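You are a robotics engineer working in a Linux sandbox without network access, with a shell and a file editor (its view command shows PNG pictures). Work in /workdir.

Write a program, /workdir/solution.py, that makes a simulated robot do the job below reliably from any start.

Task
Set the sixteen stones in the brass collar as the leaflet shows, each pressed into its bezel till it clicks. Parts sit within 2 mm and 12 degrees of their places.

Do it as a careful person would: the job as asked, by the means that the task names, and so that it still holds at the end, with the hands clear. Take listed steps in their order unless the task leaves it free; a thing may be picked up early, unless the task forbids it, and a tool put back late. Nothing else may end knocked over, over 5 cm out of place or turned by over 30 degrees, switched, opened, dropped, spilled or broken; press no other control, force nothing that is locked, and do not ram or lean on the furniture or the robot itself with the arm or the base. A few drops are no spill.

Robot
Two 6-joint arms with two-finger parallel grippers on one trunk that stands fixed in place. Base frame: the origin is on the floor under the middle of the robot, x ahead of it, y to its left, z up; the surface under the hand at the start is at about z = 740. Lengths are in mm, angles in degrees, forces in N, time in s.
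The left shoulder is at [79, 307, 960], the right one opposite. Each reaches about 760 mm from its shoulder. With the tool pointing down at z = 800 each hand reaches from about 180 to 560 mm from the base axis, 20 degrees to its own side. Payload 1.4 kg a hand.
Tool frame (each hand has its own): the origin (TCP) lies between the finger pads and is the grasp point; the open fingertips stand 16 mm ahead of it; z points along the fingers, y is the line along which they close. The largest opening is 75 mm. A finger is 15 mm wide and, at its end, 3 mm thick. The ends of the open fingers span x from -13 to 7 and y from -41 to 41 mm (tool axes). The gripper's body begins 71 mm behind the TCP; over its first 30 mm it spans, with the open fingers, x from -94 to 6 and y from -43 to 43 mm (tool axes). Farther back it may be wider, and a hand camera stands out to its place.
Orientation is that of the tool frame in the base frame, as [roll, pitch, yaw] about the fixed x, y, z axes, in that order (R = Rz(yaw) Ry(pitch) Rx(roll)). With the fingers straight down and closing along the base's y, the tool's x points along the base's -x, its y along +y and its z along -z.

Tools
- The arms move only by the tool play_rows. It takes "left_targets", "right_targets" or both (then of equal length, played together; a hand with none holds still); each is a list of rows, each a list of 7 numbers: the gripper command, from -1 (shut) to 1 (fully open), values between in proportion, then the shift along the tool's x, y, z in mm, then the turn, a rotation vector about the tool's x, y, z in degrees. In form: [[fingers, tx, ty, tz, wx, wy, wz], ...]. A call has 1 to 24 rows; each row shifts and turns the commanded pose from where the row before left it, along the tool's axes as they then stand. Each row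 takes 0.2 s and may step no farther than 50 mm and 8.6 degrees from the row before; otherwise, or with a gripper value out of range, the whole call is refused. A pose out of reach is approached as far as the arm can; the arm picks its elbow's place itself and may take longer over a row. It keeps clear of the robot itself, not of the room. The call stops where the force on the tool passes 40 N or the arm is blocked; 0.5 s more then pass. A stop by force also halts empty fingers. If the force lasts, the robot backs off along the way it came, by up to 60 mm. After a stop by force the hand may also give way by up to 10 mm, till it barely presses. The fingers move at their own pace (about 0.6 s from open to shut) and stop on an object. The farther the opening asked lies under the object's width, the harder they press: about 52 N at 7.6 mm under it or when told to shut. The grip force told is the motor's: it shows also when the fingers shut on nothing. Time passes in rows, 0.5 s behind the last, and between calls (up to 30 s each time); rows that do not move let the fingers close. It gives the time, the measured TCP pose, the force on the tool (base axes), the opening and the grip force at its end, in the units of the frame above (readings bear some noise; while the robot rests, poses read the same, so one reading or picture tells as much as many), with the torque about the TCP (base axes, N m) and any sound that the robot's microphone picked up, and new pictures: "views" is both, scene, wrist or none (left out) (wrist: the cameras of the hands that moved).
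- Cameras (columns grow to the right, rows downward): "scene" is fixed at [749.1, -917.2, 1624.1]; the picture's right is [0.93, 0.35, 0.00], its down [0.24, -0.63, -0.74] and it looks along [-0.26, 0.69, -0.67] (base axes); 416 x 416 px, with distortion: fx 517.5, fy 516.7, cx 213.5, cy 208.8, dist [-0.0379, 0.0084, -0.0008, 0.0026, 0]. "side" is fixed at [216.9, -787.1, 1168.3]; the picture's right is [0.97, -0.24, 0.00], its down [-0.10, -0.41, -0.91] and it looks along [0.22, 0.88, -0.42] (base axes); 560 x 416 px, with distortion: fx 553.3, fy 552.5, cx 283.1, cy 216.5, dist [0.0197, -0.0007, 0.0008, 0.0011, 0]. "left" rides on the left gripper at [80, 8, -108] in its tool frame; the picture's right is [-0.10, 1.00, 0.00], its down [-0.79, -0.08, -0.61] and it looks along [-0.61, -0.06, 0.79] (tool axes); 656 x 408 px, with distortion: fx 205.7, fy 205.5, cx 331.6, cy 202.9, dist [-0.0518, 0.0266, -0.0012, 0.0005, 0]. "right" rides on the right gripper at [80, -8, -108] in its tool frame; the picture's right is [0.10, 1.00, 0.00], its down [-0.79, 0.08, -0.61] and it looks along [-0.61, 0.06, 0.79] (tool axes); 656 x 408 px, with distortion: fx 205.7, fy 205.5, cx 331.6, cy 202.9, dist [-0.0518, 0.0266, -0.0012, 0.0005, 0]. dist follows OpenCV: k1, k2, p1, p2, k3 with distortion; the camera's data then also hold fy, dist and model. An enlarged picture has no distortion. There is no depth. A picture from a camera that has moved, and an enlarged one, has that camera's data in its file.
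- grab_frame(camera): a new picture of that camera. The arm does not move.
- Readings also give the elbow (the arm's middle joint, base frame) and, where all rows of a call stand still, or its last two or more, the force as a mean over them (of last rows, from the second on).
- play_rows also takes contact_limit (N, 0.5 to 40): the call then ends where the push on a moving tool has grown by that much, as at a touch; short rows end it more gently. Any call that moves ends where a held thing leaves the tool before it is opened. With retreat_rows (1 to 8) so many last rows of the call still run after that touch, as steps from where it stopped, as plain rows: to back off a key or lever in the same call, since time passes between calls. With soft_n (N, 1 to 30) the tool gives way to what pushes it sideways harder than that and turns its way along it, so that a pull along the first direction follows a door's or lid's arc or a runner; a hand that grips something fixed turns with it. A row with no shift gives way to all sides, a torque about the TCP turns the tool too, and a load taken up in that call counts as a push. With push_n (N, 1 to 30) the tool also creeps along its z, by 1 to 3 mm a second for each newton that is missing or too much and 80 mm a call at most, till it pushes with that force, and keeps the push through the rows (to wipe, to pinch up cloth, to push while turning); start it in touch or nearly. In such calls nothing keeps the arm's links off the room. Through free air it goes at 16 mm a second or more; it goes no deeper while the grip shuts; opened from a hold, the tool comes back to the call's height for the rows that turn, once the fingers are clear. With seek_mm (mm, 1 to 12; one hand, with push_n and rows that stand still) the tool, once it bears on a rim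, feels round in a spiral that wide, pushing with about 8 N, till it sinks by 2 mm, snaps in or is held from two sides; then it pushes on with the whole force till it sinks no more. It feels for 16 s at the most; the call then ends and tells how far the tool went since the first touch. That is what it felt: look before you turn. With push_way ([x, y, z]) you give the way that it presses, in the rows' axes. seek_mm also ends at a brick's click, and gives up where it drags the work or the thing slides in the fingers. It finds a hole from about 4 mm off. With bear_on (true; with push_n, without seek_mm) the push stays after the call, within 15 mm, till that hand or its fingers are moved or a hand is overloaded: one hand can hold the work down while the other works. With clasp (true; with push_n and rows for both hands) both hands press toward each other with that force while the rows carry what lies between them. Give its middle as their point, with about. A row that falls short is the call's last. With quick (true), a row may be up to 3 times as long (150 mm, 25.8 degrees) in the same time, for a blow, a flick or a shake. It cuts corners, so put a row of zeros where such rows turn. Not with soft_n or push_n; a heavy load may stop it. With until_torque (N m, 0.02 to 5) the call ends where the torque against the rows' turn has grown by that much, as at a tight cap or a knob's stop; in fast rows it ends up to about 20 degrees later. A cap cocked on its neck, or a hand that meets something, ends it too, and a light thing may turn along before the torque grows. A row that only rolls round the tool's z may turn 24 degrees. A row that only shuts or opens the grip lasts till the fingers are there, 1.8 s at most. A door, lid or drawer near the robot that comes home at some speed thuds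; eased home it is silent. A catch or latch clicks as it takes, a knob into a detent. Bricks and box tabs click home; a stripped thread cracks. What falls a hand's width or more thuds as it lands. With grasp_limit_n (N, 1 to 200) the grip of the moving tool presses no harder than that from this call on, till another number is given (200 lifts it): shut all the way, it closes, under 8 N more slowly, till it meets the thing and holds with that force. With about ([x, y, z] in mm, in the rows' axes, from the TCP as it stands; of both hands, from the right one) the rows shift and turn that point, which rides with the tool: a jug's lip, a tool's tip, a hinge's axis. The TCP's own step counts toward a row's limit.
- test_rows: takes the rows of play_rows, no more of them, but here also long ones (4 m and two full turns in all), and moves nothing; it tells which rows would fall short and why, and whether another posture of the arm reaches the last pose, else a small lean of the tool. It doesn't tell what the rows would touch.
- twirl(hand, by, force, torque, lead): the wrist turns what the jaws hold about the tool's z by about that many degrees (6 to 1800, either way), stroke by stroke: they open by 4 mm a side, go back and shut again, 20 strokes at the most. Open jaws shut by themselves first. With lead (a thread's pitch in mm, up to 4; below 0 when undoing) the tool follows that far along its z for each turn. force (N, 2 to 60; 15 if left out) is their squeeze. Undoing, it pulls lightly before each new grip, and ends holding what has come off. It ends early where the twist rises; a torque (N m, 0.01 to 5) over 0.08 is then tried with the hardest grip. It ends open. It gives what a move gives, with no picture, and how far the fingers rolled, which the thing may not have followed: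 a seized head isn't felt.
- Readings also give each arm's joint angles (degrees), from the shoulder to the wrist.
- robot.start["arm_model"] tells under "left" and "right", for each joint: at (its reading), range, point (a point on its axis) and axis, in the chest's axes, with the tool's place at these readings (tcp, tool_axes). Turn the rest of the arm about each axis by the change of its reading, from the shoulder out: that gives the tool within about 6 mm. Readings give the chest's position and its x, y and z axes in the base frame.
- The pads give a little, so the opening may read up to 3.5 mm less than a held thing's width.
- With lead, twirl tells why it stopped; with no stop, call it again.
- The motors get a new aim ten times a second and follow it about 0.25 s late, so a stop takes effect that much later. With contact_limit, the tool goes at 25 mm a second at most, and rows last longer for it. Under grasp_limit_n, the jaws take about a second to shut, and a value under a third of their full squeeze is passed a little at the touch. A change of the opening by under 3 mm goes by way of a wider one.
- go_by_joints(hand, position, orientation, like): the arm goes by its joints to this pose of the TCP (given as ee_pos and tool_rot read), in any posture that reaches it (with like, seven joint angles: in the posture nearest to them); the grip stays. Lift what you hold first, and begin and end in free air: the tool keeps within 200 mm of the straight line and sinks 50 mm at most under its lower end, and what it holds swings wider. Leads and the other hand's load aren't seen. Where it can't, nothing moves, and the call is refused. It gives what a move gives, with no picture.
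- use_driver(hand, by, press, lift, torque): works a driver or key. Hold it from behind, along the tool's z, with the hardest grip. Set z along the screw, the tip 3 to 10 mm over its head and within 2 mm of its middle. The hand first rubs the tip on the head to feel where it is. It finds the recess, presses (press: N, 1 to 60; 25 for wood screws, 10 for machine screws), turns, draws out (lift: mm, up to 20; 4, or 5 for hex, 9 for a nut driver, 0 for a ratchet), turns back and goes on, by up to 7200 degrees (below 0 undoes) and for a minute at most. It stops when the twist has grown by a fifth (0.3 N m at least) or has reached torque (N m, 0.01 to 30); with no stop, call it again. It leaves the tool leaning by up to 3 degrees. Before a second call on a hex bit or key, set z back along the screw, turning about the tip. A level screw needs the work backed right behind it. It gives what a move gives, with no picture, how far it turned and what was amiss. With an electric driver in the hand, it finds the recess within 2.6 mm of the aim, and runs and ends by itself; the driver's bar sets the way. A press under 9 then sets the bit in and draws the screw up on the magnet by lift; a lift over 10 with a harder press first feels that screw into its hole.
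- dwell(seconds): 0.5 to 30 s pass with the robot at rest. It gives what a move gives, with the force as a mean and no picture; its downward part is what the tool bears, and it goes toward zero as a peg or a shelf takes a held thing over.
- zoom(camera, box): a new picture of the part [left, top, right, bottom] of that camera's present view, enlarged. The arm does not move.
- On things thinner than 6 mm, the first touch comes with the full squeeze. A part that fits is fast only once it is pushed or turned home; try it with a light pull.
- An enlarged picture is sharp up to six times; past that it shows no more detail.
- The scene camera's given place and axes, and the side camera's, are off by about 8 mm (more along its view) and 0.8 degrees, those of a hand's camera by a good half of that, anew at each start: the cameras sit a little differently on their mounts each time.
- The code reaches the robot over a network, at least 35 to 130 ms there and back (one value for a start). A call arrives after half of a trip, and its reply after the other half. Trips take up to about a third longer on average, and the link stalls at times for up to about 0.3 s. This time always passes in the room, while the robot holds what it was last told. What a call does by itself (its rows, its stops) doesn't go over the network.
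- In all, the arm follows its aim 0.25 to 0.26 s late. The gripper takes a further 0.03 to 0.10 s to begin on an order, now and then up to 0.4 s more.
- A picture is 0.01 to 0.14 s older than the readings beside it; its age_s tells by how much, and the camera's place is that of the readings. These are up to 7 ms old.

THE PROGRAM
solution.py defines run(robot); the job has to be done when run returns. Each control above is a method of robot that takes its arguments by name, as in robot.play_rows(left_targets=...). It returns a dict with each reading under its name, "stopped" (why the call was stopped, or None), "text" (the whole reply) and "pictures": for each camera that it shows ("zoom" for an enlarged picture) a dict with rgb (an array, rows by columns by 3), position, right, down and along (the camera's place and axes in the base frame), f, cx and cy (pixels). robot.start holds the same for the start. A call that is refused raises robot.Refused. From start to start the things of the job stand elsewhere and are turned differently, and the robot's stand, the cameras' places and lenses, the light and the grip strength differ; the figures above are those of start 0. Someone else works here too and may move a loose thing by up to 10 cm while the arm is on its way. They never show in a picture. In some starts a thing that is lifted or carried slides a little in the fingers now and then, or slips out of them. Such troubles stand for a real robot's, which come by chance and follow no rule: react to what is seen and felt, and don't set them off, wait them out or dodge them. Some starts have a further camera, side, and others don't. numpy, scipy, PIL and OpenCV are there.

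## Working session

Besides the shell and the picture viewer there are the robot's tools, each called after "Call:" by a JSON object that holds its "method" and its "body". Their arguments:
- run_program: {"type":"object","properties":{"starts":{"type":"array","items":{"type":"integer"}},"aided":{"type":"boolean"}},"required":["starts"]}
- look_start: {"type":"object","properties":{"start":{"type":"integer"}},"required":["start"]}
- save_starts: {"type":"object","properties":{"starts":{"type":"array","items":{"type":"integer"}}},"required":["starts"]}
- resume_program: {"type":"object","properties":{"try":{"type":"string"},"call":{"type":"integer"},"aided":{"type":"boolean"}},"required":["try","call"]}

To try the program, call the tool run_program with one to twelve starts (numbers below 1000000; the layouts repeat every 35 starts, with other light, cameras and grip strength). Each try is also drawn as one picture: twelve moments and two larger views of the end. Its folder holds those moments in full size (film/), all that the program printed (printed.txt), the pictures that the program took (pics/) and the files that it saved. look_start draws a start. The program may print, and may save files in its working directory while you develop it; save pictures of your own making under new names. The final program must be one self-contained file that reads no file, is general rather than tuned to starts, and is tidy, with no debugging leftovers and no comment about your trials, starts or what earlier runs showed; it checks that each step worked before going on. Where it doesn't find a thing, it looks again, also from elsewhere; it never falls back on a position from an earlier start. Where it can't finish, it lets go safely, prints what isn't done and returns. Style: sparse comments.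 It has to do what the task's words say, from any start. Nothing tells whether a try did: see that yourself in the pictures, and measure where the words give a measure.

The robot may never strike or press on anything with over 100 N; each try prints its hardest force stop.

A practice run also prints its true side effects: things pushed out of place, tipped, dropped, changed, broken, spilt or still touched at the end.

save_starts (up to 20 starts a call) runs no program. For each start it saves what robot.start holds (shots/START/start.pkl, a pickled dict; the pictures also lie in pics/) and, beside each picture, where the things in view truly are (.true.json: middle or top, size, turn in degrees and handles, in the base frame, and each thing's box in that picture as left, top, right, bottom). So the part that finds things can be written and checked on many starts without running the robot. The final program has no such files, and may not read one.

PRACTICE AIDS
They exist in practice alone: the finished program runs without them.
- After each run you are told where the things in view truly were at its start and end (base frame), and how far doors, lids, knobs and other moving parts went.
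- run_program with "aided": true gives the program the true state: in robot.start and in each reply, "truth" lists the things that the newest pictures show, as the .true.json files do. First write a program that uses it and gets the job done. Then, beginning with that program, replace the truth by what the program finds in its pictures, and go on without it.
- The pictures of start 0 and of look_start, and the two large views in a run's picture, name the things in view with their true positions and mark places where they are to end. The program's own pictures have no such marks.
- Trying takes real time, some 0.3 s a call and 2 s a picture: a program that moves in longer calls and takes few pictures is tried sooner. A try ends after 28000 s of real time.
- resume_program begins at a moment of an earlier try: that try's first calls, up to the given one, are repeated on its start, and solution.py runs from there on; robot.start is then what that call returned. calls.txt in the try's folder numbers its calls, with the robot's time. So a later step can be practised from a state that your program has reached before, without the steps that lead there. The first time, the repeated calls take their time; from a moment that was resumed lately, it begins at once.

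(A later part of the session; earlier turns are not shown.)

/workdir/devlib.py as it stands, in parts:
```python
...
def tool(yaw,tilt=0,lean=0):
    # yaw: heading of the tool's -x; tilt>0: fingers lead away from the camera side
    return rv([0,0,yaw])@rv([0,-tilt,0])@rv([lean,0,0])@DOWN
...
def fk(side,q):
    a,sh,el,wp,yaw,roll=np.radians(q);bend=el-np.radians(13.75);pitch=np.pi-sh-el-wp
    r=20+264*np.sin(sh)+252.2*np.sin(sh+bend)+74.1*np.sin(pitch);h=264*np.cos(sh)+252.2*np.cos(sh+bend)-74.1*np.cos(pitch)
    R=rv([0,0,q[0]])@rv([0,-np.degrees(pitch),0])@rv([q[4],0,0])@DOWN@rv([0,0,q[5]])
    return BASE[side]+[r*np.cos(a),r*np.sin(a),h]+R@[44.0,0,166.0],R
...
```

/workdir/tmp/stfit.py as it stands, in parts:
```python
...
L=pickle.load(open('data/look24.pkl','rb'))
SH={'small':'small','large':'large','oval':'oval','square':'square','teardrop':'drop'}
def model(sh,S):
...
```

```bash
mkdir -p /workdir/src && cd /workdir && cat > src/a_model.py <<'EOF'
"""Sets the sixteen stones in the brass collar.

Places are given in the collar's frame: the origin is the middle of its ring on the
board, x leads away from the robot, z is up. A hand's frame has the tool's axes and its
origin between the fingertips, at their corner on the camera's side.
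"""
import itertools

import cv2
import numpy as np
from scipy.optimize import least_squares
from scipy.spatial.transform import Rotation


# ---------------------------------------------------------------- geometry

def rot(vector):
    return Rotation.from_rotvec(np.array(vector, float), degrees=True).as_matrix()


def rot_about(axis, degrees):
    return rot(np.multiply.outer(degrees, np.eye(3)[axis]))


def rotvec(rotation):
    return Rotation.from_matrix(rotation).as_rotvec(degrees=True)


def frame(rotation=np.eye(3), position=(0, 0, 0)):
    rotation, position = np.asarray(rotation), np.asarray(position)
    pose = np.zeros(np.broadcast_shapes(rotation.shape[:-2], position.shape[:-1]) + (4, 4))
    pose[..., :3, :3], pose[..., :3, 3], pose[..., 3, 3] = rotation, position, 1
    return pose


def raised(pose, height):
    return frame(position=(0, 0, height)) @ pose


def nudged(pose, step, pivot):
    """The pose shifted by step[:3] and turned by step[3:6] about a point."""
    turn = rot(step[3:6])
    return frame(turn, pivot + step[:3] - turn @ pivot) @ pose


def apply(pose, points):
    return points @ np.swapaxes(pose[..., :3, :3], -1, -2) + pose[..., None, :3, 3]


def circle(count):
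    angles = np.arange(count) * 2 * np.pi / count
    return np.c_[np.cos(angles), np.sin(angles)]


def grid(*axes):
    return np.array(list(itertools.product(*axes)), float)


def unit(vectors):
    return vectors / np.linalg.norm(vectors, axis=-1, keepdims=True)


def pointing(heading, tilt):
    """Fingers down, camera looking along the heading, tips led forward by the tilt."""
    return rot_about(2, heading) @ rot_about(1, 180 - np.asarray(tilt))


inv = np.linalg.inv
norm = np.linalg.norm


# ---------------------------------------------------------------- the kit

TABLE = -12.0
BOARD = np.array([[-165.0, -290.0], [95.0, 290.0]])
AREA = np.array([[-400.0, -450.0], [150.0, 450.0]])
HALF_HEIGHT = 6.0
FLOOR, RIM = 1.5, 5.0
SYMMETRY = {'small': 0, 'large': 0, 'oval': 180, 'square': 90, 'teardrop': 360}
NORMALS = circle(48)


def outline(shape, margin=0.0):
    if shape == 'oval':
        points = NORMALS * [121, 49] / norm(NORMALS * [11, 7], axis=1, keepdims=True)
    elif shape == 'square':
        points = np.sign(NORMALS @ [[1, 1e-3], [-1e-3, 1]]) * 5.5 + NORMALS * 2
    elif shape == 'teardrop':
        belly, point = NORMALS * 9.5 - [4, 0], NORMALS * 1.4 + [12.1, 0]
        points = np.where(((belly - point) * NORMALS).sum(1, keepdims=True) > 0, belly, point)
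    else:
        points = NORMALS * (10 if shape == 'large' else 7.5)
    return points + NORMALS * margin


def stacked(*rings):
    return np.vstack([np.c_[ring, np.full(len(ring), z)] for ring, z in rings])


def stone_body(shape):
    wall = outline(shape)
    return stacked((outline(shape, -1), 0), (wall, 1), (wall, 8.3), (wall * .86, 10.2),
                   (wall * .58, 11.3), (wall * .24, 12)) - [0, 0, HALF_HEIGHT]


BODY = {shape: stone_body(shape) for shape in SYMMETRY}


def on_arc(radius, degrees):
    return radius * np.array([-np.cos(np.radians(degrees)), np.sin(np.radians(degrees))])


class Bezel:
    def __init__(self, shape, colour, radius, degrees):
        self.shape, self.colour, self.place = shape, colour, on_arc(radius, degrees)
        self.name = f'{shape} {colour} stone at {degrees} degrees'
        self.seat = frame(position=[*self.place, FLOOR + HALF_HEIGHT])
        self.cup = stacked(*[(outline(shape, margin) + self.place, z)
                             for margin, z in ((3.2, .4), (2.8, 1.2), (1.3, RIM))])
        self.filled = False


LEAFLET = (
    (('teardrop', 'teal', 116, [0]), ('large', 'red', 78, [0])),
    (('oval', 'blue', 112, [18, -18]), ('small', 'white', 78, [26, -26])),
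    (('large', 'teal', 112, [36, -36]), ('square', 'blue', 78, [52, -52])),
    (('small', 'teal', 112, [72, -72]), ('oval', 'orange', 112, [54, -54]),
     ('small', 'red', 78, [78, -78])),
)


def collar_links():
    def strip(start, end, width):
        side = unit(end - start)[::-1] * [-width / 2, width / 2]
        corners = np.array([start + side, end + side, end - side, start - side])
        return stacked((corners, 0), (corners, 1.2))

    links = [strip(on_arc(r, a), on_arc(r, a + 6), 6.4)
             for r, span in ((78, 78), (112, 72)) for a in range(-span, span, 6)]
    links += [strip(on_arc(60, a), on_arc(78, a), 4.4) for a in range(-78, 79, 26)]
    links += [strip(on_arc(78, a), on_arc(112, a), 4.4) for a in (-72, -54, 0, 54, 72)]
    return links + [stacked((NORMALS * 62, 0), (NORMALS * 62, 4), (NORMALS * 57, 10))]


LINKS = collar_links()


# ---------------------------------------------------------------- the robot's build

TIP = np.array([7.0, 0.0, 16.0])
WRIST = np.array([44.0, 0.0, 166.0])
SHOULDER, UPPER_ARM, FOREARM, WRIST_LINK, ELBOW_SET = 20.0, 264.0, 252.2, 74.1, 13.75
# depth behind the tip, width and thickness of a finger
FINGER = np.array([[0, 12, 3], [16, 27, 7.5], [40, 50, 26], [87, 101, 26]])


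def forward(angles):
    """Tool pose in the frame of the arm's foot."""
    base, shoulder, elbow, wrist, yaw, roll = np.moveaxis(angles, -1, 0)
    pitch = 180 - shoulder - elbow - wrist
    slopes = np.radians(np.stack([shoulder, shoulder + elbow - ELBOW_SET, 180 - pitch], -1))
    lengths = [UPPER_ARM, FOREARM, WRIST_LINK]
    centre = np.stack([SHOULDER + np.sin(slopes) @ lengths, 0 * base, np.cos(slopes) @ lengths], -1)
    rotation = rot_about(1, -pitch) @ rot_about(0, yaw) @ rot_about(1, 180) @ rot_about(2, roll)
    return frame(rot_about(2, base)) @ frame(rotation, centre + rotation @ WRIST)


def inverse(tool):
    """Joint angles for tool poses, and the reach that is left."""
    centre = tool[..., :3, 3] - tool[..., :3, :3] @ WRIST
    base = np.degrees(np.arctan2(centre[..., 1], centre[..., 0]))
    axes = rot_about(2, -base) @ tool[..., :3, :3]
    pitch = np.arctan2(axes[..., 0, 2], -axes[..., 2, 2])
    yaw = np.arcsin(np.clip(axes[..., 1, 2], -1, 1))
    roll = np.arctan2(axes[..., 1, 0], axes[..., 1, 1])
    out = norm(centre[..., :2], axis=-1) - SHOULDER - WRIST_LINK * np.sin(pitch)
    up = centre[..., 2] + WRIST_LINK * np.cos(pitch)
    span = np.hypot(out, up)
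    bend = np.arccos(np.clip((span ** 2 - UPPER_ARM ** 2 - FOREARM ** 2) / (2 * UPPER_ARM * FOREARM), -1, 1))
    shoulder = np.arctan2(out, up) - np.arctan2(FOREARM * np.sin(bend), UPPER_ARM + FOREARM * np.cos(bend))
    angles = np.degrees(np.stack([np.radians(base), shoulder, bend, np.pi - pitch - shoulder - bend, yaw, roll], -1))
    return angles + [0, 0, ELBOW_SET, -ELBOW_SET, 0, 0], UPPER_ARM + FOREARM - span


def finger_pieces(gap):
    return [np.array([[-x, sign * (gap / 2 + y), -depth]
                      for depth, width, thickness in FINGER[i:i + 2] for x in (0, width) for y in (0, thickness)])
            for sign in (1, -1) for i in range(len(FINGER) - 1)]


GRIPPER_BODY = grid((-101, -50, 0), (-45, 0, 45), (-87, -120))
CAMERA_BOX = grid((62, 98), (-24, 24), (-112, -146))
EOF
cat > src/b_vision.py <<'EOF'


# ---------------------------------------------------------------- pictures

def camera_pose(picture):
    axes = np.column_stack([picture['right'], picture['down'], picture['along']])
    return frame(Rotation.from_matrix(axes).as_matrix(), picture['position'])


class View:
    """An undistorted picture with its camera's pose and the solids that hide parts of it."""

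    def __init__(self, picture, pose, screens=()):
        self.rgb, self.f, self.pose = picture['rgb'], picture['f'], pose
        self.centre = np.array([picture['cx'], picture['cy']])
        self.hidden = self.cover(screens)

    def project(self, points, pose=None):
        pose = self.pose if pose is None else pose
        local = (points - pose[:3, 3]) @ pose[:3, :3]
        return local[..., :2] / np.maximum(local[..., 2:], 5) * self.f + self.centre

    def rays(self, pixels):
        flat = (np.asarray(pixels, float) - self.centre) / self.f
        return unit(np.concatenate([flat, np.ones_like(flat[..., :1])], -1) @ self.pose[:3, :3].T)

    def on_level(self, pixels, z):
        rays = self.rays(pixels)
        return self.pose[:3, 3] + rays * (z - self.pose[2, 3]) / np.minimum(rays[..., 2:], -1e-3)

    def scale(self, point):
        return self.f / ((point - self.pose[:3, 3]) @ self.pose[:3, 2])

    def cover(self, solids):
        mask = np.zeros(self.rgb.shape[:2], np.uint8)
        for solid in solids:
            hull = cv2.convexHull(self.project(solid).astype(np.float32))
            cv2.fillConvexPoly(mask, np.round(hull * 8).astype(np.int32), 1, shift=3)
        return mask


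def sample(image, pixels, outside=0):
    pixels = pixels.astype(np.float32)
    return cv2.remap(image, pixels[..., 0], pixels[..., 1], cv2.INTER_LINEAR, borderValue=(outside,) * 3)


def blurred(image, sigma):
    return cv2.GaussianBlur(image.astype(np.float32), (0, 0), sigma)


def peaks(slopes, offsets):
    """Where each row of slopes is highest, between its samples, and how high."""
    rows = np.arange(len(slopes))
    best = slopes[:, 1:-1].argmax(1) + 1
    before, top, after = (slopes[rows, best + step] for step in (-1, 0, 1))
    between = np.clip((before - after) / np.minimum(2 * (before - 2 * top + after), -1e-6), -1, 1)
    return offsets[best] + between * (offsets[1] - offsets[0]), top


def brassiness(rgb):
    smooth = blurred(rgb, .8)
    return (smooth[..., 0] - smooth[..., 2]) / (smooth[..., 0] + smooth[..., 2] + 30)


def find_collar(view, guess, spread, turns):
    """Best match of the collar's plan round a guessed pose: the score and the pose."""
    pitch, half = 1.5, 150
    axis = np.arange(-half - spread, half + spread, pitch)
    ground = np.stack([*np.meshgrid(axis, axis), np.full((len(axis),) * 2, 2.0)], -1)
    pixels = view.project(apply(guess, ground))
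    plan = np.clip(sample(brassiness(view.rgb), pixels), 0, .25)
    best = (-1, guess)
    for turn in turns:
        pattern = np.zeros((int(2 * half / pitch),) * 2, np.float32)
        for solid in view.cups + LINKS:
            corners = ((solid @ rot_about(2, turn).T)[:, :2] + half) / pitch
            cv2.fillConvexPoly(pattern, np.round(cv2.convexHull(corners.astype(np.float32)) * 8).astype(np.int32), 1, shift=3)
        _, score, _, corner = cv2.minMaxLoc(cv2.matchTemplate(plan, blurred(pattern, 1), cv2.TM_CCOEFF_NORMED))
        if score > best[0]:
            best = score, guess @ frame(rot_about(2, turn), [*(np.array(corner) * pitch - spread), 0])
    return best


def align_to_collar(view, bezels, slack, stones=()):
    """Corrects the view's pose by the bezels' edges; returns their middle, or None if they don't fit."""
    brass = brassiness(view.rgb)
    cups = [bezel.cup for bezel in bezels]
    blocked = cv2.dilate(view.hidden | view.cover(stones), np.ones((7, 7), np.uint8)).astype(np.float32)
    start = view.pose
    if slack > 1:
        pad = int(slack * view.scale(np.array([-80, 0, 0]))) + 2
        shape = view.cover(cups + LINKS)
        pattern = blurred(shape, 2) - blurred(shape, 10)
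        seen = np.clip(brass, 0, .25)
        seen = cv2.copyMakeBorder((seen - blurred(seen, 10)) * (1 - blocked), *[pad] * 4, cv2.BORDER_CONSTANT)
        u, v = np.array(cv2.minMaxLoc(cv2.matchTemplate(seen, pattern, cv2.TM_CCORR))[3]) - pad
        middle = (np.array(view.rgb.shape[1::-1]) / 2)
        now, then = view.rays([middle + [u, v], middle])
        view.pose = nudged(view.pose, np.r_[0, 0, 0, np.degrees(np.cross(now, then))], view.pose[:3, 3])
    for reach in (10, 7, 5, 3, 3) if slack > 10 else (6, 3, 3):
        points, pixels, normals = [], [], []
        for cup in cups:
            flat = view.project(cup).astype(np.float32)
            rim = cv2.convexHull(flat, returnPoints=False)[:, 0]
            along = np.roll(flat[rim], -1, 0) - np.roll(flat[rim], 1, 0) + 1e-6
            points.append(cup[rim]), pixels.append(flat[rim]), normals.append(unit(along[:, ::-1] * [1, -1]))
        points, pixels, normals = map(np.vstack, (points, pixels, normals))
        offsets = np.arange(-reach, reach + .1, .5)
        lines = pixels[:, None] + normals[:, None] * offsets[:, None]
        across = sample(brass, lines)
        found, strength = peaks(across[:, :-2] - across[:, 2:], offsets[1:-1])
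        metal = sample(view.cover(cups + LINKS).astype(np.float32), lines[:, offsets > 2])
        good = (strength > .03) & (metal.max(1) < .5) & (sample(blocked, lines, 1).max(1) == 0)
        if good.sum() < 40:
            break
        points, normals, edges = points[good], normals[good], (pixels + normals * found[:, None])[good]
        middle = points.mean(0)

        def misfit(step):
            gaps = ((view.project(points, nudged(view.pose, step, middle)) - edges) * normals).sum(1)
            return np.r_[gaps, step * [.1, .1, .1, .5, .5, .5]]

        fit = least_squares(misfit, np.zeros(6), loss='cauchy', f_scale=reach / 6, max_nfev=12)
        view.pose = nudged(view.pose, fit.x, middle)
    else:
        view.quality = good.sum(), np.median(np.abs(fit.fun))  #D
        if np.median(np.abs(fit.fun)) < .6:
            return middle
    view.pose = start
    return None


def find_tips(view, gap):
    """The point between the open fingertips, for a view posed in the hand's frame."""
    red = blurred(view.rgb[..., 0], .7)
    dark = (red < (np.median(red[:len(red) // 4]) + np.percentile(red, 3)) / 2).astype(np.uint8)
    _, labels, stats, _ = cv2.connectedComponentsWithStats(dark)
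    if len(stats) < 3:
        return None
    eye, ends = view.pose[:3, 3], []
    for label in np.argsort(-stats[1:, cv2.CC_STAT_AREA])[:2] + 1:
        rays = view.rays(np.argwhere(labels == label)[:, ::-1])
        face = eye - rays * eye[0] / rays[:, :1]
        top = np.sort(face[:, 2])[-4:].mean()
        ends.append([0, face[face[:, 2] > top - 2, 1].mean(), top])
    tip = eye + (np.mean(ends, 0) - eye) * (gap + 3) / abs(ends[0][1] - ends[1][1])
    return tip if abs(ends[0][2] - ends[1][2]) < 2.5 and norm(tip) < 20 else None


def silhouette_edges(view, points, reach):
    """Edges near the outline of a convex solid: pixels, outward normals and strengths."""
    hull = cv2.convexHull(view.project(points).astype(np.float32))[:, 0]
    sides = np.roll(hull, -1, 0) - hull
    ends = np.r_[0, np.cumsum(norm(sides, axis=1))]
    steps = np.linspace(0, ends[-1], 72, endpoint=False)
    index = np.searchsorted(ends, steps, 'right') - 1
    along = unit(sides[index] + 1e-9)
    pixels, normals = hull[index] + along * (steps - ends[index])[:, None], along[:, ::-1] * [1, -1]
    offsets = np.arange(-reach, reach + .1, .5)
    lines = pixels[:, None] + normals[:, None] * offsets[:, None]
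    across = sample(np.log(blurred(view.rgb, .7) + 25), lines)
    found, strength = peaks(norm(across[:, :-2] - across[:, 2:], axis=2), offsets[1:-1])
    free = sample(view.hidden.astype(np.float32), lines, 1).max(1) == 0
    return (pixels + normals * found[:, None])[free], normals[free], strength[free]


def track_stone(view, shape, pose, freedom, reaches=(2.5, 1.5, .8, .5)):
    """Fits a stone's pose to one view. freedom's rows are the steps that it may well have made."""
    body, scale = BODY[shape], view.scale(pose[:3, 3])
    amounts = np.zeros(len(freedom))

    def moved(amounts):
        return nudged(pose, amounts @ freedom, pose[:3, 3])

    for reach in reaches:
        edges, normals, _ = silhouette_edges(view, apply(moved(amounts), body), max(reach * scale, 2.5))
        if len(edges) < 15:
            return pose, np.inf

        def misfit(amounts):
            extent = (view.project(apply(moved(amounts), body)) @ normals.T).max(0)
            return np.r_[(extent - (edges * normals).sum(1) - EDGE_BIAS) / scale, amounts * .25]

        fit = least_squares(misfit, amounts, loss='cauchy', f_scale=reach / 3, max_nfev=10)
        amounts = fit.x
    return moved(amounts), np.median(np.abs(fit.fun[:len(edges)]))


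EDGE_BIAS = 0.5
EOF
cat > src/c_arm.py <<'EOF'


# ---------------------------------------------------------------- an arm

SHUT = 0.0
# joint offsets, shift and turn of the collar, shift and turn of the camera on its mount
ERROR_SIZES = np.array([1, 1, 1, 3, 3, 3, 30, 30, 8, 3, 4, 4, 4, .5, .5, .5])
SHAKE = np.array([.35, 1, -1, 1, 1, 1])


class Arm:
    def __init__(self, robot, side, collar):
        self.robot, self.side, self.reply = robot, side, robot.start
        self.sign = 1 if side == 'left' else -1
        self.foot = frame(position=np.array(robot.start['chest position']) + [60, 300 * self.sign, 0])
        self.aim = self.reading()
        self.gap = self.reply[side + '_finger_gap']
        self.lens = robot.start['pictures'][side]
        self.given_mount = inv(self.foot @ self.aim) @ camera_pose(self.lens)
        self.collar, self.sightings = collar, []
        self.tip_seen = apply(inv(self.given_mount), TIP)[0]
        self.adopt(np.zeros(len(ERROR_SIZES)))

    # -- what the readings mean

    def model(self, errors):
        world = inv(self.collar @ frame(rot_about(2, errors[9]), errors[6:9])) @ self.foot
        mount = frame(position=errors[10:13]) @ self.given_mount @ frame(rot(errors[13:16]))
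        return errors[:6], world, mount

    def adopt(self, errors):
        self.errors = errors
        self.offsets, self.world, self.mount = self.model(errors)
        self.tip = frame(position=apply(self.mount, self.tip_seen)[0])
        self.eye = inv(self.tip) @ self.mount

    def learn(self, view, middle):
        """Refits the joint and camera errors, given a view whose pose the collar has shown."""
        self.sightings.append((view.angles, view.pose, middle))
        angles, poses, middles = map(np.array, zip(*self.sightings))
        weights = 200 / np.maximum(norm(poses[:, :3, 3] - middles, axis=1, keepdims=True), 200)

        def misfit(errors):
            offsets, world, mount = self.model(errors)
            wrong = world @ forward(angles + offsets) @ mount @ inv(poses)
            shifts = apply(wrong, middles[:, None])[:, 0] - middles
            return np.r_[(np.c_[shifts, 3 * rotvec(wrong[:, :3, :3])] * weights).ravel() / .7, errors / ERROR_SIZES]

        fit = least_squares(misfit, self.errors, loss='soft_l1', x_scale=ERROR_SIZES, max_nfev=20)
        self.adopt(fit.x)
        self.residual = fit.fun[:-len(ERROR_SIZES)].reshape(-1, 6) * .7 / weights / [1, 1, 1, 3, 3, 3]  #D

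    def reading(self):
        angles = self.reply[self.side + '_tool_rot']
        rotation = Rotation.from_euler('xyz', angles, degrees=True).as_matrix()
        return inv(self.foot) @ frame(rotation, self.reply[self.side + '_ee_pos'])

    def hand_at(self, angles):
        return self.world @ forward(angles + self.offsets) @ self.tip

    def hand(self):
        return self.hand_at(inverse(self.reading())[0])

    def joints(self, hand):
        return inverse(inv(self.world) @ hand @ inv(self.tip))[0] - self.offsets

    def ease(self, hand):
        """How far poses lie within the arm's limits, in degrees; below 0 they are out of reach."""
        angles, spare = inverse(inv(self.world) @ hand @ inv(self.tip))
        base, shoulder, elbow, wrist, yaw, roll = np.moveaxis(angles - self.offsets, -1, 0)
        limits = [elbow - 34, 160 - elbow, 84 - abs(wrist), 80 - abs(yaw), 113 - abs(roll), 75 - abs(base)]
        return np.where(spare > 0, np.min(limits, 0), -99)

    def opening(self):
        return self.reply[self.side + '_finger_gap']

    # -- moving

    def play(self, path, rest=0, **options):
        """Runs through a list of joint angles; tells whether all of it was done."""
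        grip, rows = float(np.clip(self.gap / 37.5 - 1, -1, 1)), []
        for angles in path:
            goal = forward(angles)
            step = inv(self.aim) @ goal
            rows.append([grip, *step[:3, 3].tolist(), *rotvec(step[:3, :3]).tolist()])
            self.aim = goal
        rows += [[grip] + [0.0] * 6] * rest
        for first in range(0, len(rows), 24):
            self.reply = self.robot.play_rows(**{self.side + '_targets': rows[first:first + 24]}, **options)
            if self.reply['stopped'] or 'out of reach' in self.reply['text']:
                log('  stop', self.side, self.reply['stopped'], [x for x in self.reply['text'].split('\n') if 'reach' in x])  #D
                self.aim = self.reading()
                return False
        return True

    def route(self, hands, pace=1.0):
        """Joint angles, row by row, for a smooth way from the present aim through the poses."""
        corners = [inverse(self.aim)[0]] + [self.joints(hand) for hand in hands]
        parts, dense = np.linspace(0, 1, 41)[1:], [corners[:1]]
        for start, end in zip(corners, corners[1:]):
            poses = self.hand_at(start + np.outer(parts, end - start))
            first, last = self.hand_at(np.array([start, end]))[:, :3, 3]
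            line = first + np.outer(parts, last - first)
            if norm(last - first) < 80 and np.abs(end - start).max() < 25:
                poses[:, :3, 3] = line
            poses[:, 2, 3] = np.maximum(poses[:, 2, 3], line[:, 2])
            dense.append(self.joints(poses))
        dense = np.vstack(dense)
        tools = forward(dense)
        steps = inv(tools[:-1]) @ tools[1:]
        cost = np.maximum(norm(steps[:, :3, 3], axis=1) / 45, norm(rotvec(steps[:, :3, :3]), axis=1) / 8)
        done = np.r_[0, np.cumsum(cost + 1e-9)]
        count = int(done[-1] * np.pi / 2 / pace + 2.5)
        marks = done[-1] * (1 - np.cos(np.pi * np.arange(1, count + 1) / count)) / 2
        return np.column_stack([np.interp(marks, done, joint) for joint in dense.T])

    def move(self, *hands, pace=1.0, rest=1, settle=0.0):
        """With settle, a fading shake of that many degrees frees the joints from their friction."""
        path = list(self.route(hands, pace))
        if settle:
            count = 6 + int(10 * settle)
            path += [path[-1] + SHAKE * settle * (1 - i / count) * (-1) ** i for i in range(count + 1)]
        done = self.play(path, 0 if settle else rest)
        if settle or norm(self.reading()[:3, 3] - self.aim[:3, 3]) > 9:
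            self.aim = self.reading()
        return done

    def travel(self, goal, level=45.0, **options):
        """Up, across and down, with the fingertips at least that high on the way."""
        here = self.hand_at(inverse(self.aim)[0])
        ways = [raised(pose, level - pose[2, 3]) for pose in (here, goal) if pose[2, 3] < level - 1]
        return self.move(*ways, goal, **options)

    def set_gap(self, gap, rest=2, **options):
        self.gap = gap
        return self.play([], rest, **options)

    def downward(self):
        return (-self.hand()[2, :3]).tolist()

    # -- seeing

    def look(self, target, width):
        """A picture about that many millimetres wide round a point."""
        local = apply(inv(self.hand() @ self.eye), np.asarray(target, float))[0]
        picture = enlarge(self.robot, self.side, self.lens, local, width)
        angles = inverse(inv(self.foot) @ camera_pose(picture) @ inv(self.given_mount))[0]
        hand = self.hand_at(angles)
        view = View(picture, hand @ self.eye,
                    [apply(hand, piece) for piece in finger_pieces(self.opening()) + [GRIPPER_BODY]])
        view.angles = angles
        return view

    def viewpoints(self, target, distances):
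        """Hand poses in reach that show a point clear of the fingers."""
        bearing = np.degrees(np.arctan2(*(target - self.world[:3, 3])[1::-1]))
        options = grid(np.arange(-100, 101, 20) + bearing, range(-30, 46, 15), (-.6, 0, .6), (.15, .4), distances)
        heading, tilt, aside, ahead, distance = options.T
        rotations = pointing(heading, tilt)
        spot = self.eye[:3, 3] + unit(np.c_[-ahead, aside, np.ones_like(ahead)]) * distance[:, None]
        hands = frame(rotations, target - np.einsum('nij,nj->ni', rotations, spot))
        points = apply(hands, np.vstack(finger_pieces(75) + [GRIPPER_BODY, CAMERA_BOX]))
        clear = (points[..., 2].min(1) > 44) & (points[..., 0].max(1) < 70)
        own = (hands[:, 0, 3] - self.world[0, 3] > 170) & (self.sign * (hands[:, 1, 3] - self.world[1, 3]) > -420)
        return hands[clear & own & (self.ease(hands) > 3)]


def enlarge(robot, camera, lens, local, width):
    """Zooms in on a point that is given in the camera's frame."""
    size = np.array(lens['rgb'].shape[1::-1])
    box = size * np.clip(width * lens['f'] / local[2] / size[0], 1 / 6, 1)
    centre = local[:2] / local[2] * lens['f'] + [lens['cx'], lens['cy']]
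    corner = np.clip(centre - box / 2, 0, size - box)
    return robot.zoom(camera=camera, box=[int(v) for v in (*corner, *(corner + box))])['pictures']['zoom']
EOF
cat > dev.py <<'EOF'
import sys,glob,os,pickle,time
import numpy as np
np.set_printoptions(suppress=True,precision=2,linewidth=220)
_log=[None]
def log(*a):
    if os.getcwd()=='/workdir': print(*a);return
    if _log[0] is None or _log[0].closed: _log[0]=open('log.txt','a')
    print(*a,file=_log[0],flush=True)
for _f in sorted(glob.glob('/workdir/src/*.py')): exec(compile(open(_f).read(),_f,'exec'))
EOF
python3 - <<'EOF'
from dev import *
import devlib
q=np.array([[10,20,100,50,10,30.],[-20,40,70,20,-10,-80]])
T=forward(q);print(inverse(T));print(T[0],devlib.fk('left',q[0]))
print(pointing(30,20)-devlib.tool(30,20))
class R: pass
r=R();r.start=pickle.load(open('shots/0/start.pkl','rb'))
a=Arm(r,'left',frame(position=[586,5,752]));print(a.hand(),a.eye,inverse(a.aim),r.start['left_joint angles'])
t=time.time();V=a.viewpoints(np.array([-80.,0,0]),(220,300));print(len(V),time.time()-t)
print(len(a.route([V[0]])))
print(r.start['arm_model']['left'])
EOF
```

```text
(array([[ 10.,  20., 100.,  50.,  10.,  30.],
       [-20.,  40.,  70.,  20., -10., -80.]]), array([139.36,  60.92]))
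[[ -0.94   0.31   0.14 341.31]
 [  0.33   0.92   0.2  111.45]
 [ -0.06   0.23  -0.97 -59.32]
 [  0.     0.     0.     1.  ]] (array([401.31, 411.45, 900.68]), array([[-0.94,  0.31,  0.14],
       [ 0.33,  0.92,  0.2 ],
       [-0.06,  0.23, -0.97]]))
[[ 0.  0.  0.]
 [ 0. -0.  0.]
 [-0.  0.  0.]]
[[  -1.      0.     -0.01 -299.18]
 [  -0.      1.      0.01  403.74]
 [   0.01    0.01   -1.    193.54]
 [   0.      0.      0.      1.  ]] [[  -0.1    -0.79   -0.61   72.76]
 [   1.     -0.08   -0.06    8.54]
 [  -0.     -0.61    0.79 -123.31]
 [   0.      0.      0.      1.  ]] (array([ 21.01,   5.97, 102.63,  71.5 ,   0.57,  21.01]), np.float64(147.54470957171162)) [-21.0, 5.9, 0.0, 102.6, 71.6, 90.6, -21.0]
228 0.0030384063720703125
29
{'at': [-21.01, 5.94, 0.0, 102.59, 71.6, 90.59, -21.01], 'range': [[-148.0, 173.0], [-88.0, 118.0], [0.0, 0.0], [2.0, 175.0], [-88.0, 88.0], [2.0, 178.0], [-118.0, 118.0]], 'point': [[60.0, 300.0, -40.9], [78.7, 307.1, 0.0], [78.7, 307.1, 0.0], [104.2, 316.9, 262.6], [338.8, 407.1, 241.6], [375.5, 421.2, 167.5], [338.5, 407.3, 132.3]], 'axis': [[0.0, 0.0, -1.0], [-0.3585, 0.9335, 0.0], [0.0, 0.0, 0.0], [-0.3585, 0.9335, 0.0], [-0.3585, 0.9335, 0.0], [0.9335, 0.3585, -0.0023], [0.0059, -0.0088, 0.9999]], 'slides': [False, False, False, False, False, False, False], 'tcp': [293.7, 408.5, 1.6], 'tool_axes': [[-1.0, 0.0001, 0.0059], [0.0001, 1.0, 0.0088], [-0.0059, 0.0088, -0.9999]]}
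```

```bash
cd /workdir && python3 - <<'EOF'
import re
p='src/a_model.py';s=open(p).read()
s=s.replace("        self.filled = False\n","")
s=s.replace("""     ('small', 'red', 78, [78, -78])),
)
""","""     ('small', 'red', 78, [78, -78])),
)
STEPS = [[Bezel(shape, colour, radius, angle) for shape, colour, radius, angles in step for angle in angles]
         for step in LEAFLET]
BEZELS = sum(STEPS, [])
CUPS = [bezel.cup for bezel in BEZELS]
COLLAR_MIDDLE = np.array([-70.0, 0.0, 0.0])
""")
open(p,'w').write(s)
p='src/b_vision.py';s=open(p).read()
s=s.replace("view.cups + LINKS","CUPS + LINKS").replace("def align_to_collar(view, bezels, slack, stones=()):","def align_to_collar(view, slack, stones=()):").replace("    cups = [bezel.cup for bezel in bezels]\n","").replace("view.cover(cups + LINKS)","view.cover(CUPS + LINKS)").replace("for cup in cups:","for cup in CUPS:").replace("np.array([-80, 0, 0])","COLLAR_MIDDLE")
open(p,'w').write(s)
p='src/c_arm.py';s=open(p).read()
s=s.replace("30, 30, 8, 3,","30, 30, 3, 3,")
open(p,'w').write(s)
EOF
cat > src/d_setup.py <<'EOF'


# ---------------------------------------------------------------- getting one's bearings

class Trouble(Exception):
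    pass


def beside(arm, ahead, outward, height, heading=0.0, tilt=0.0):
    """A hand pose given from the arm's foot, mirrored for the right arm."""
    pose = frame(pointing(heading * arm.sign, tilt), [ahead, outward * arm.sign, 0])
    pose = arm.world @ pose
    pose[2, 3] = height
    return pose


def park(arm):
    arm.travel(beside(arm, 190, 170, 120, 40), 70)


def calibrate_tips(arm):
    arm.gap = 60
    for outward in (150, 230, 70, -20):
        arm.travel(beside(arm, 200, outward, 110, 30, -10), rest=2)
        local = apply(inv(arm.eye), np.array([-4.0, 0, -4]))[0]
        tip = find_tips(View(enlarge(arm.robot, arm.side, arm.lens, local, 105), arm.eye), arm.opening())
        log('tips', arm.side, tip)  #D
        if tip is not None:
            arm.tip_seen = apply(inv(arm.eye), tip)[0]
            return arm.adopt(arm.errors)
    raise Trouble(f'the {arm.side} fingertips are not to be made out')


def sight_collar(arm, slack, stones=()):
    view = arm.look(COLLAR_MIDDLE, 300)
    before = view.pose  #D
    middle = align_to_collar(view, slack, stones)
    if middle is not None:
        arm.learn(view, middle)
        log(' sight', view.angles, view.quality, apply(view.pose @ inv(before), middle)[0] - middle)  #D
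    else:  #D
        log(' sight failed', view.angles, getattr(view, 'quality', None))  #D
    return middle is not None


def calibrate_arm(arm):
    for outward, heading in ((-170, -15), (-280, 0), (-40, -30)):
        arm.travel(beside(arm, 300, outward, 230, heading, 35), rest=2)
        score, pose = find_collar(arm.look(COLLAR_MIDDLE, 750), np.eye(4), 200, range(-24, 25, 4))
        log('collar', score, (arm.collar @ pose)[:3, 3], rotvec(pose[:3, :3]))  #D
        if score > .4:
            arm.collar = arm.collar @ pose
            arm.adopt(arm.errors)
            if sight_collar(arm, 25):
                break
    else:
        raise Trouble('the collar is not to be found')
    hands = arm.viewpoints(COLLAR_MIDDLE, (210, 260, 320, 380))
    postures = arm.joints(hands) * [2, 2, 2, 1.5, 2, 1]
    chosen = [0]
    for _ in range(11):
        chosen.append(norm(postures[:, None] - postures[chosen[1:] or chosen], axis=2).min(1).argmax())
    chosen = chosen[1:]
    while chosen:
        now = inverse(arm.aim)[0]
        nearest = min(chosen, key=lambda i: np.abs(arm.joints(hands[i]) - now).max())
        chosen.remove(nearest)
        arm.travel(hands[nearest], 70, rest=2)
        sight_collar(arm, 30 if len(arm.sightings) < 5 else 12)
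    log('errors', arm.errors, 'rms', np.sqrt((arm.residual ** 2).mean(0)), 'tip', arm.tip[:3, 3] - TIP, 't', arm.reply['time'])  #D
    if len(arm.sightings) < 6:
        raise Trouble(f'the {arm.side} hand sees too little of the collar')
EOF
cat > solution.py <<'EOF'
import sys; sys.path.insert(0,'/workdir')
from dev import *
def run(robot):
    arms=[Arm(robot,s,frame(position=[630,50,752])) for s in('left','right')]
    for a in arms: calibrate_tips(a)
    for a in arms: calibrate_arm(a);park(a)
    p=robot.zoom(camera='left',box=[100,100,200,200])['pictures']['zoom'];log(p['rgb'].shape,p['f'])
    p=robot.zoom(camera='left',box=[100,100,400,200])['pictures']['zoom'];log(p['rgb'].shape,p['f'])
    p=robot.zoom(camera='scene',box=[100,100,200,200])['pictures']['zoom'];log(p['rgb'].shape,p['f'])
    pickle.dump([{k:v for k,v in a.__dict__.items() if k not in('robot','reply')} for a in arms],open('arms.pkl','wb'))
EOF
```

```text
(no output)
```

Call:
{"method": "run_program", "body": {"starts": [0]}}

```text
start 0: the program ran to its end; ended at 113 s after 62 calls; force stops 0; side effects: none; picture: runs/011_start0/film.png
truly, at the start (base frame, mm): small round red stone middle [421.0, 13.0, 758.0], turned 63.0 degrees; square blue stone middle [355.0, -68.0, 746.0], turned 75.0 degrees; small round white stone middle [605.0, 203.0, 758.0], turned -115.0 degrees; large round red stone middle [349.0, 38.0, 746.0], turned -17.0 degrees; square blue stone middle [427.0, -249.0, 758.0], turned -64.0 degrees; small round red stone middle [427.0, 63.0, 758.0], turned 106.0 degrees; small round teal stone middle [445.0, 162.0, 758.0], turned -143.0 degrees; oval orange stone middle [374.0, 309.0, 746.0], turned -115.0 degrees; large round teal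 stone middle [368.0, -202.0, 746.0], turned 43.0 degrees; oval blue stone middle [641.0, -264.0, 758.0], turned 10.0 degrees; teardrop teal stone middle [492.0, 286.0, 758.0], turned -89.0 degrees; oval blue stone middle [466.0, -343.0, 746.0], turned -30.0 degrees; large round teal stone middle [540.0, 307.0, 746.0], turned -95.0 degrees; oval orange stone middle [600.0, -200.0, 758.0], turned 159.0 degrees; small round teal stone middle [523.0, -342.0, 746.0], turned -74.0 degrees; brass collar middle [550.0, 5.0, 754.0], turned -90.0 degrees
truly, at the end (base frame, mm): small round red stone middle [421.0, 13.0, 758.0], turned 63.0 degrees; square blue stone middle [355.0, -68.0, 746.0], turned 75.0 degrees; small round white stone middle [605.0, 203.0, 758.0], turned -115.0 degrees; large round red stone middle [349.0, 38.0, 746.0], turned -17.0 degrees; square blue stone middle [427.0, -249.0, 758.0], turned -64.0 degrees; small round red stone middle [427.0, 63.0, 758.0], turned 106.0 degrees; small round teal stone middle [445.0, 162.0, 758.0], turned -143.0 degrees; oval orange stone middle [374.0, 309.0, 746.0], turned -115.0 degrees; large round teal stone middle [368.0, -202.0, 746.0], turned 43.0 degrees; oval blue stone middle [641.0, -264.0, 758.0], turned 10.0 degrees; teardrop teal stone middle [492.0, 286.0, 758.0], turned -89.0 degrees; oval blue stone middle [466.0, -343.0, 746.0], turned -30.0 degrees; large round teal stone middle [540.0, 307.0, 746.0], turned -95.0 degrees; oval orange stone middle [600.0, -200.0, 758.0], turned 159.0 degrees; small round teal stone middle [523.0, -342.0, 746.0], turned -74.0 degrees
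```

```bash
cd /workdir; d=$(ls -d runs/* | tail -1); echo $d; cat $d/log.txt; tail -3 $d/calls.txt
```

```text
runs/011_start0
tips left [0.43 2.39 5.13]
tips right [-6.62  0.92  0.67]
collar 0.6085714101791382 [599.5 -28.5 752. ] [ 0.  0. -4.]
 sight [-33.04  -6.25 109.27  43.73  10.19 -15.1 ] (np.int64(594), np.float64(0.33266795247710146)) [ 8.29 -5.36 -9.91]
 sight [-13.96  41.51  92.87   5.49 -26.97  31.22] (np.int64(532), np.float64(0.35716518829365895)) [ -4.49 -13.95  -1.36]
 sight [-33.13   1.47 110.99  46.76 -26.45  56.59] (np.int64(509), np.float64(0.29943730058633194)) [2.37 6.85 1.58]
 sight [ -4.91  38.33  63.01  70.92 -45.72  87.6 ] (np.int64(546), np.float64(0.34042198889483355)) [ 1.36 -2.03  1.79]
 sight [-56.84  63.44  50.73  81.2   21.96  53.17] (np.int64(502), np.float64(0.4468649938520682)) [ 0.73 -2.17 -5.86]
 sight [-58.88  23.32  95.34  68.74  27.04  72.34] (np.int64(536), np.float64(0.4691206394652303)) [0.02 0.32 1.08]
 sight [-32.82 -11.95 152.64  -2.03 -26.6   32.9 ] (np.int64(475), np.float64(0.3404503124254531)) [-2.62  2.05 -0.29]
 sight [-53.79  32.12 110.89  -9.41  14.77 -12.95] (np.int64(416), np.float64(0.3120906663817178)) [ 0.73  0.04 -1.  ]
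 sight [-11.67  16.83  97.    65.32 -15.83 -76.89] (np.int64(475), np.float64(0.4319299149286742)) [3.03 0.87 1.11]
 sight [-19.88  56.47  50.41  69.19  -1.5  -25.97] (np.int64(574), np.float64(0.41102714734445334)) [ 2.35  1.07 -0.37]
 sight [-67.15  56.46  48.9   77.94  43.33 -95.71] (np.int64(535), np.float64(0.30146361576379366)) [-0.77 -0.7  -2.52]
 sight [-63.03  14.56 121.11  43.28  43.45 -89.96] (np.int64(458), np.float64(0.2916190832597626)) [-2.41 -0.45 -0.34]
errors [ -0.39   0.23   0.12   3.16   1.13  -3.41 -29.54  28.86   0.19   3.65  -0.1   -2.03  -6.84  -0.13   0.33   0.23] rms [1.3  1.06 0.96 0.18 0.13 0.16] tip [-0.05  1.25 -1.89] t 54.0
collar 0.6570608019828796 [580.   10.5 752. ] [0. 0. 0.]
 sight [ 32.74  -7.11 111.74  42.28  -9.98  14.65] (np.int64(589), np.float64(0.3480232588846485)) [-5.96 -3.43  5.97]
 sight [ 39.72  -2.92 143.25   6.36 -28.79  38.23] (np.int64(513), np.float64(0.3860418155556771)) [-0.42  0.5  -1.16]
 sight [ 63.88  25.24 101.4   36.14 -39.78  65.13] (np.int64(495), np.float64(0.35345702404883406)) [-0.66  0.38 -2.16]
 sight [11.81 24.06 85.76 74.34 16.29 79.28] (np.int64(496), np.float64(0.48733113037850884)) [2.68 6.65 4.13]
 sight [ 65.08  57.52  45.03  80.91 -42.87  94.63] (np.int64(532), np.float64(0.36980771118911687)) [ 0.54  1.82 -1.46]
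 sight [23.53 65.39 40.83 60.05 -1.12 11.61] (np.int64(600), np.float64(0.4254689926228956)) [ 2.77  3.93 -0.88]
 sight [ -0.71  36.97  89.17  24.2   35.95 -42.54] (np.int64(514), np.float64(0.35756997913198774)) [0.29 1.34 1.8 ]
 sight [ 16.7    0.83 121.04  44.77  44.64 -69.  ] (np.int64(507), np.float64(0.3851449986480498)) [-0.18 -3.07  0.64]
 sight [ 35.64  14.89  89.55  72.28  16.6  -75.01] (np.int64(483), np.float64(0.37814283441536356)) [-0.31 -1.32 -0.42]
 sight [  0.8   47.42  63.25  71.49  46.43 -91.54] (np.int64(555), np.float64(0.33690077512878025)) [-0.69  1.24  1.07]
 sight [ 53.29  43.89  87.31  56.01 -27.44 -76.5 ] (np.int64(533), np.float64(0.5029011462076768)) [ 2.49  0.01 -1.41]
 sight [ 43.62  34.52 101.75   0.18   7.85  -5.98] (np.int64(367), np.float64(0.38986636985397927)) [-1.13  1.46 -0.83]
errors [ 0.2   0.28  0.42 -1.53 -1.85 -0.5  11.93 -9.23 -3.56 -0.41  6.36  0.06 -3.17 -0.17 -0.23 -0.21] rms [1.04 1.   1.13 0.25 0.26 0.17] tip [-0.69  0.37 -2.73] t 106.3
(412, 656, 3) 824.7
(412, 656, 3) 440.2
(416, 416, 3) 2139.3
60 112.8 s zoom
61 112.9 s zoom
62 113.0 s zoom
```

```bash
cd /workdir && cp runs/011_start0/arms.pkl data/arms0.pkl && cat > exp.py <<'EOF'
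from dev import *
def load(robot,path):
    arms=[]
    for d in pickle.load(open(path,'rb')):
        a=Arm.__new__(Arm);a.__dict__.update(d);a.robot=robot;a.reply=robot.start;arms.append(a)
    return arms
def sounds(a): return [x for x in a.reply['text'].split('\n') if not x.startswith(('left_','right_','time','chest'))]
def F(a): return a.reply[a.side+'_contact_force']
def show(view,solids,name):
    im=np.ascontiguousarray(view.rgb[...,::-1])
    for X in solids: cv2.polylines(im,[np.round(cv2.convexHull(view.project(X).astype(np.float32))*8).astype(np.int32)],True,(255,0,255),1,cv2.LINE_AA,3)
    cv2.imwrite(name+'.png',im)
FLAT=np.array([[3,0,0,0,0,0],[0,3,0,0,0,0],[0,0,0,0,0,8.]])
def grasp_pose(pose,heading,tilt,back,height):
    return frame(pointing(heading,tilt),pose[:3,3]+rot_about(2,heading)@[-back,0,height-6])
def servo(a,goal,tol=.7,n=3,amp=.8):
    for i in range(n):
        a.move(goal,settle=amp);e=a.hand()[:3,3]-goal[:3,3];log('  servo',e)
        if norm(e)<tol: break
def pick(a,shape,pose,heading,tilt,back,height,tag):
    a.gap=(22 if shape in('large','teardrop') else 16)+16
    a.travel(raised(grasp_pose(pose,heading,tilt,back,height),18),settle=.8)
    v=a.look(pose[:3,3],100);p,e=track_stone(v,shape,pose,FLAT,(4,3,1.5,.8,.5));log('hover',p[:3,3]-pose[:3,3],rotvec(p[:3,:3]@pose[:3,:3].T),e);pose=p
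    servo(a,grasp_pose(pose,heading,tilt,back,height),1.0,2)
    v=a.look(pose[:3,3],80);p,e=track_stone(v,shape,pose,FLAT);log('down',p[:3,3]-pose[:3,3],rotvec(p[:3,:3]@pose[:3,:3].T),e);pose=p
    show(v,[apply(p,BODY[shape])],tag+'_down')
    a.set_gap(0,4);log('gap',a.opening(),a.reply[a.side+'_gripper_force'])
    v=a.look(pose[:3,3],80);p,e=track_stone(v,shape,pose,FLAT);log('shut',p[:3,3]-pose[:3,3],rotvec(p[:3,:3]@pose[:3,:3].T),e);pose=p
    held=inv(a.hand())@pose;log('held',held[:3,3])
    a.move(raised(a.hand(),35))
    return inhand(a,shape,held,tag+'_lift')
def hand_freedom(hand,s=1):
    x,y,z=hand[:3,:3].T;O=np.zeros(3)
    return np.array([np.r_[x*s,O],np.r_[y*.5,O],np.r_[z*s,O],np.r_[O,y*4*s],np.r_[O,0,0,2]])
def inhand(a,shape,held,tag,v=None):
    pose=a.hand()@held
    if v is None: v=a.look(pose[:3,3],80)
    hand=v.pose@inv(a.eye);pose=hand@held
    ray=unit(pose[:3,3]-v.pose[:3,3]);up=np.cross(ray,hand[:3,1]);O=np.zeros(3)
    fr=np.array([np.r_[up*2,O],np.r_[hand[:3,1],O],np.r_[O,hand[:3,1]*4],np.r_[O,0,0,2]])
    p,e=track_stone(v,shape,pose,fr);log(tag,p[:3,3]-pose[:3,3],rotvec(p[:3,:3]@pose[:3,:3].T),round(e,3),'gap',a.opening())
    show(v,[apply(p,BODY[shape])],tag)
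    return inv(hand)@p
def sight(a,bez,held,tag,filled):
    v=a.look(bez.seat[:3,3],190);hand=v.pose@inv(a.eye);before=v.pose
    m=align_to_collar(v,4,[apply(hand@held,BODY[bez.shape])]+[apply(b.seat,BODY[b.shape]) for b in filled])
    fix=v.pose@inv(before);log(tag,'pnp',getattr(v,'quality',None),apply(fix,bez.seat[:3,3])[0]-bez.seat[:3,3],rotvec(fix[:3,:3]))
    held=inhand(a,bez.shape,held,tag,v);st=fix@hand@held
    log(tag,'stone',st[:3,3]-bez.seat[:3,3],'tilt',rotvec(st[:3,:3]@rot_about(2,-np.degrees(np.arctan2(st[1,0],st[0,0])))),'yaw',np.degrees(np.arctan2(st[1,0],st[0,0])).round(1))
    show(v,CUPS+[apply(st,BODY[bez.shape])],tag)
    return held,fix,st
EOF
cat > solution.py <<'EOF'
import sys; sys.path.insert(0,'/workdir')
from exp import *
def run(robot):
    L,R=load(robot,'/workdir/data/arms0.pkl');O=np.array([586.4,5,752]);filled=[]
    for k,(a,xyz,bi,head,tilt,opt) in enumerate([(L,[349,38,746],1,-30,22,dict(push_n=10)),(L,[445,162,758],10,-25,26,dict(push_n=15,seek_mm=3))]):
        bez=BEZELS[bi];log(bez.name);tag=f's{k}'
        held=pick(a,bez.shape,frame(position=np.array(xyz)-O),head,tilt,2,4.5,tag)
        goal=raised(bez.seat,RIM-FLOOR+4)@inv(held);log('ease',a.ease(goal))
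        a.travel(goal,settle=.8)
        for i in range(3):
            held,fix,st=sight(a,bez,held,tag+f'_h{i}',filled)
            if norm(st[:2,3]-bez.place)<.5 or i==2: break
            a.move(inv(fix)@raised(bez.seat,RIM-FLOOR+4)@inv(held),settle=.8)
        h0=a.hand();log('F',F(a))
        a.play([],10,push_way=a.downward(),**opt);log(sounds(a),F(a),a.hand()[:3,3]-h0[:3,3],a.reply['time'])
        held,fix,st=sight(a,bez,held,tag+'_in',filled)
        a.play([],10,push_way=a.downward(),push_n=25);log(sounds(a),F(a),a.hand()[:3,3]-h0[:3,3],a.reply['time'])
        held,fix,st=sight(a,bez,held,tag+'_in2',filled)
        a.aim=a.reading();a.move(raised(a.hand(),12));log(sounds(a),F(a),a.hand()[:3,3]-h0[:3,3])
        a.set_gap(a.opening()+8,3);log(sounds(a),F(a),a.hand()[:3,3]-h0[:3,3])
        a.move(raised(a.hand(),35));v=a.look(bez.seat[:3,3],80);filled.append(bez)
EOF
```

```text
(no output)
```

Call:
{"method": "resume_program", "body": {"try": "011_start0", "call": 59}}

```text
start 0: the program ran to its end; ended at 209 s after 48 calls; force stops 0; side effects: collar board is still touched; collar frame is still touched; picture: runs/012_start0/film.png
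truly, at the start (base frame, mm): small round red stone middle [421.0, 13.0, 758.0], turned 63.0 degrees; square blue stone middle [355.0, -68.0, 746.0], turned 75.0 degrees; small round white stone middle [605.0, 203.0, 758.0], turned -115.0 degrees; large round red stone middle [349.0, 38.0, 746.0], turned -17.0 degrees; square blue stone middle [427.0, -249.0, 758.0], turned -64.0 degrees; small round red stone middle [427.0, 63.0, 758.0], turned 106.0 degrees; small round teal stone middle [445.0, 162.0, 758.0], turned -143.0 degrees; oval orange stone middle [374.0, 309.0, 746.0], turned -115.0 degrees; large round teal stone middle [368.0, -202.0, 746.0], turned 43.0 degrees; oval blue stone middle [641.0, -264.0, 758.0], turned 10.0 degrees; teardrop teal stone middle [492.0, 286.0, 758.0], turned -89.0 degrees; oval blue stone middle [466.0, -343.0, 746.0], turned -30.0 degrees; large round teal stone middle [540.0, 307.0, 746.0], turned -95.0 degrees; oval orange stone middle [600.0, -200.0, 758.0], turned 159.0 degrees; small round teal stone middle [523.0, -342.0, 746.0], turned -74.0 degrees; brass collar middle [550.0, 5.0, 754.0], turned -90.0 degrees
truly, at the end (base frame, mm): small round red stone middle [422.0, 13.0, 758.0], turned 63.0 degrees; square blue stone middle [355.0, -68.0, 746.0], turned 75.0 degrees; small round white stone middle [606.0, 203.0, 758.0], turned -116.0 degrees; large round red stone middle [513.0, 5.0, 762.0], turned -9.0 degrees; square blue stone middle [427.0, -249.0, 758.0], turned -64.0 degrees; small round red stone middle [428.0, 63.0, 758.0], turned 106.0 degrees; small round teal stone middle [554.0, 111.0, 761.0], turned -132.0 degrees; oval orange stone middle [374.0, 309.0, 746.0], turned -115.0 degrees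; large round teal stone middle [368.0, -202.0, 746.0], turned 43.0 degrees; oval blue stone middle [641.0, -264.0, 758.0], turned 10.0 degrees; teardrop teal stone middle [493.0, 286.0, 758.0], turned -89.0 degrees; oval blue stone middle [466.0, -343.0, 746.0], turned -30.0 degrees; large round teal stone middle [540.0, 307.0, 746.0], turned -95.0 degrees; oval orange stone middle [600.0, -200.0, 758.0], turned 159.0 degrees; small round teal stone middle [523.0, -342.0, 746.0], turned -74.0 degrees; stone setting board middle [551.0, 5.0, 749.0], turned -90.0 degrees
```

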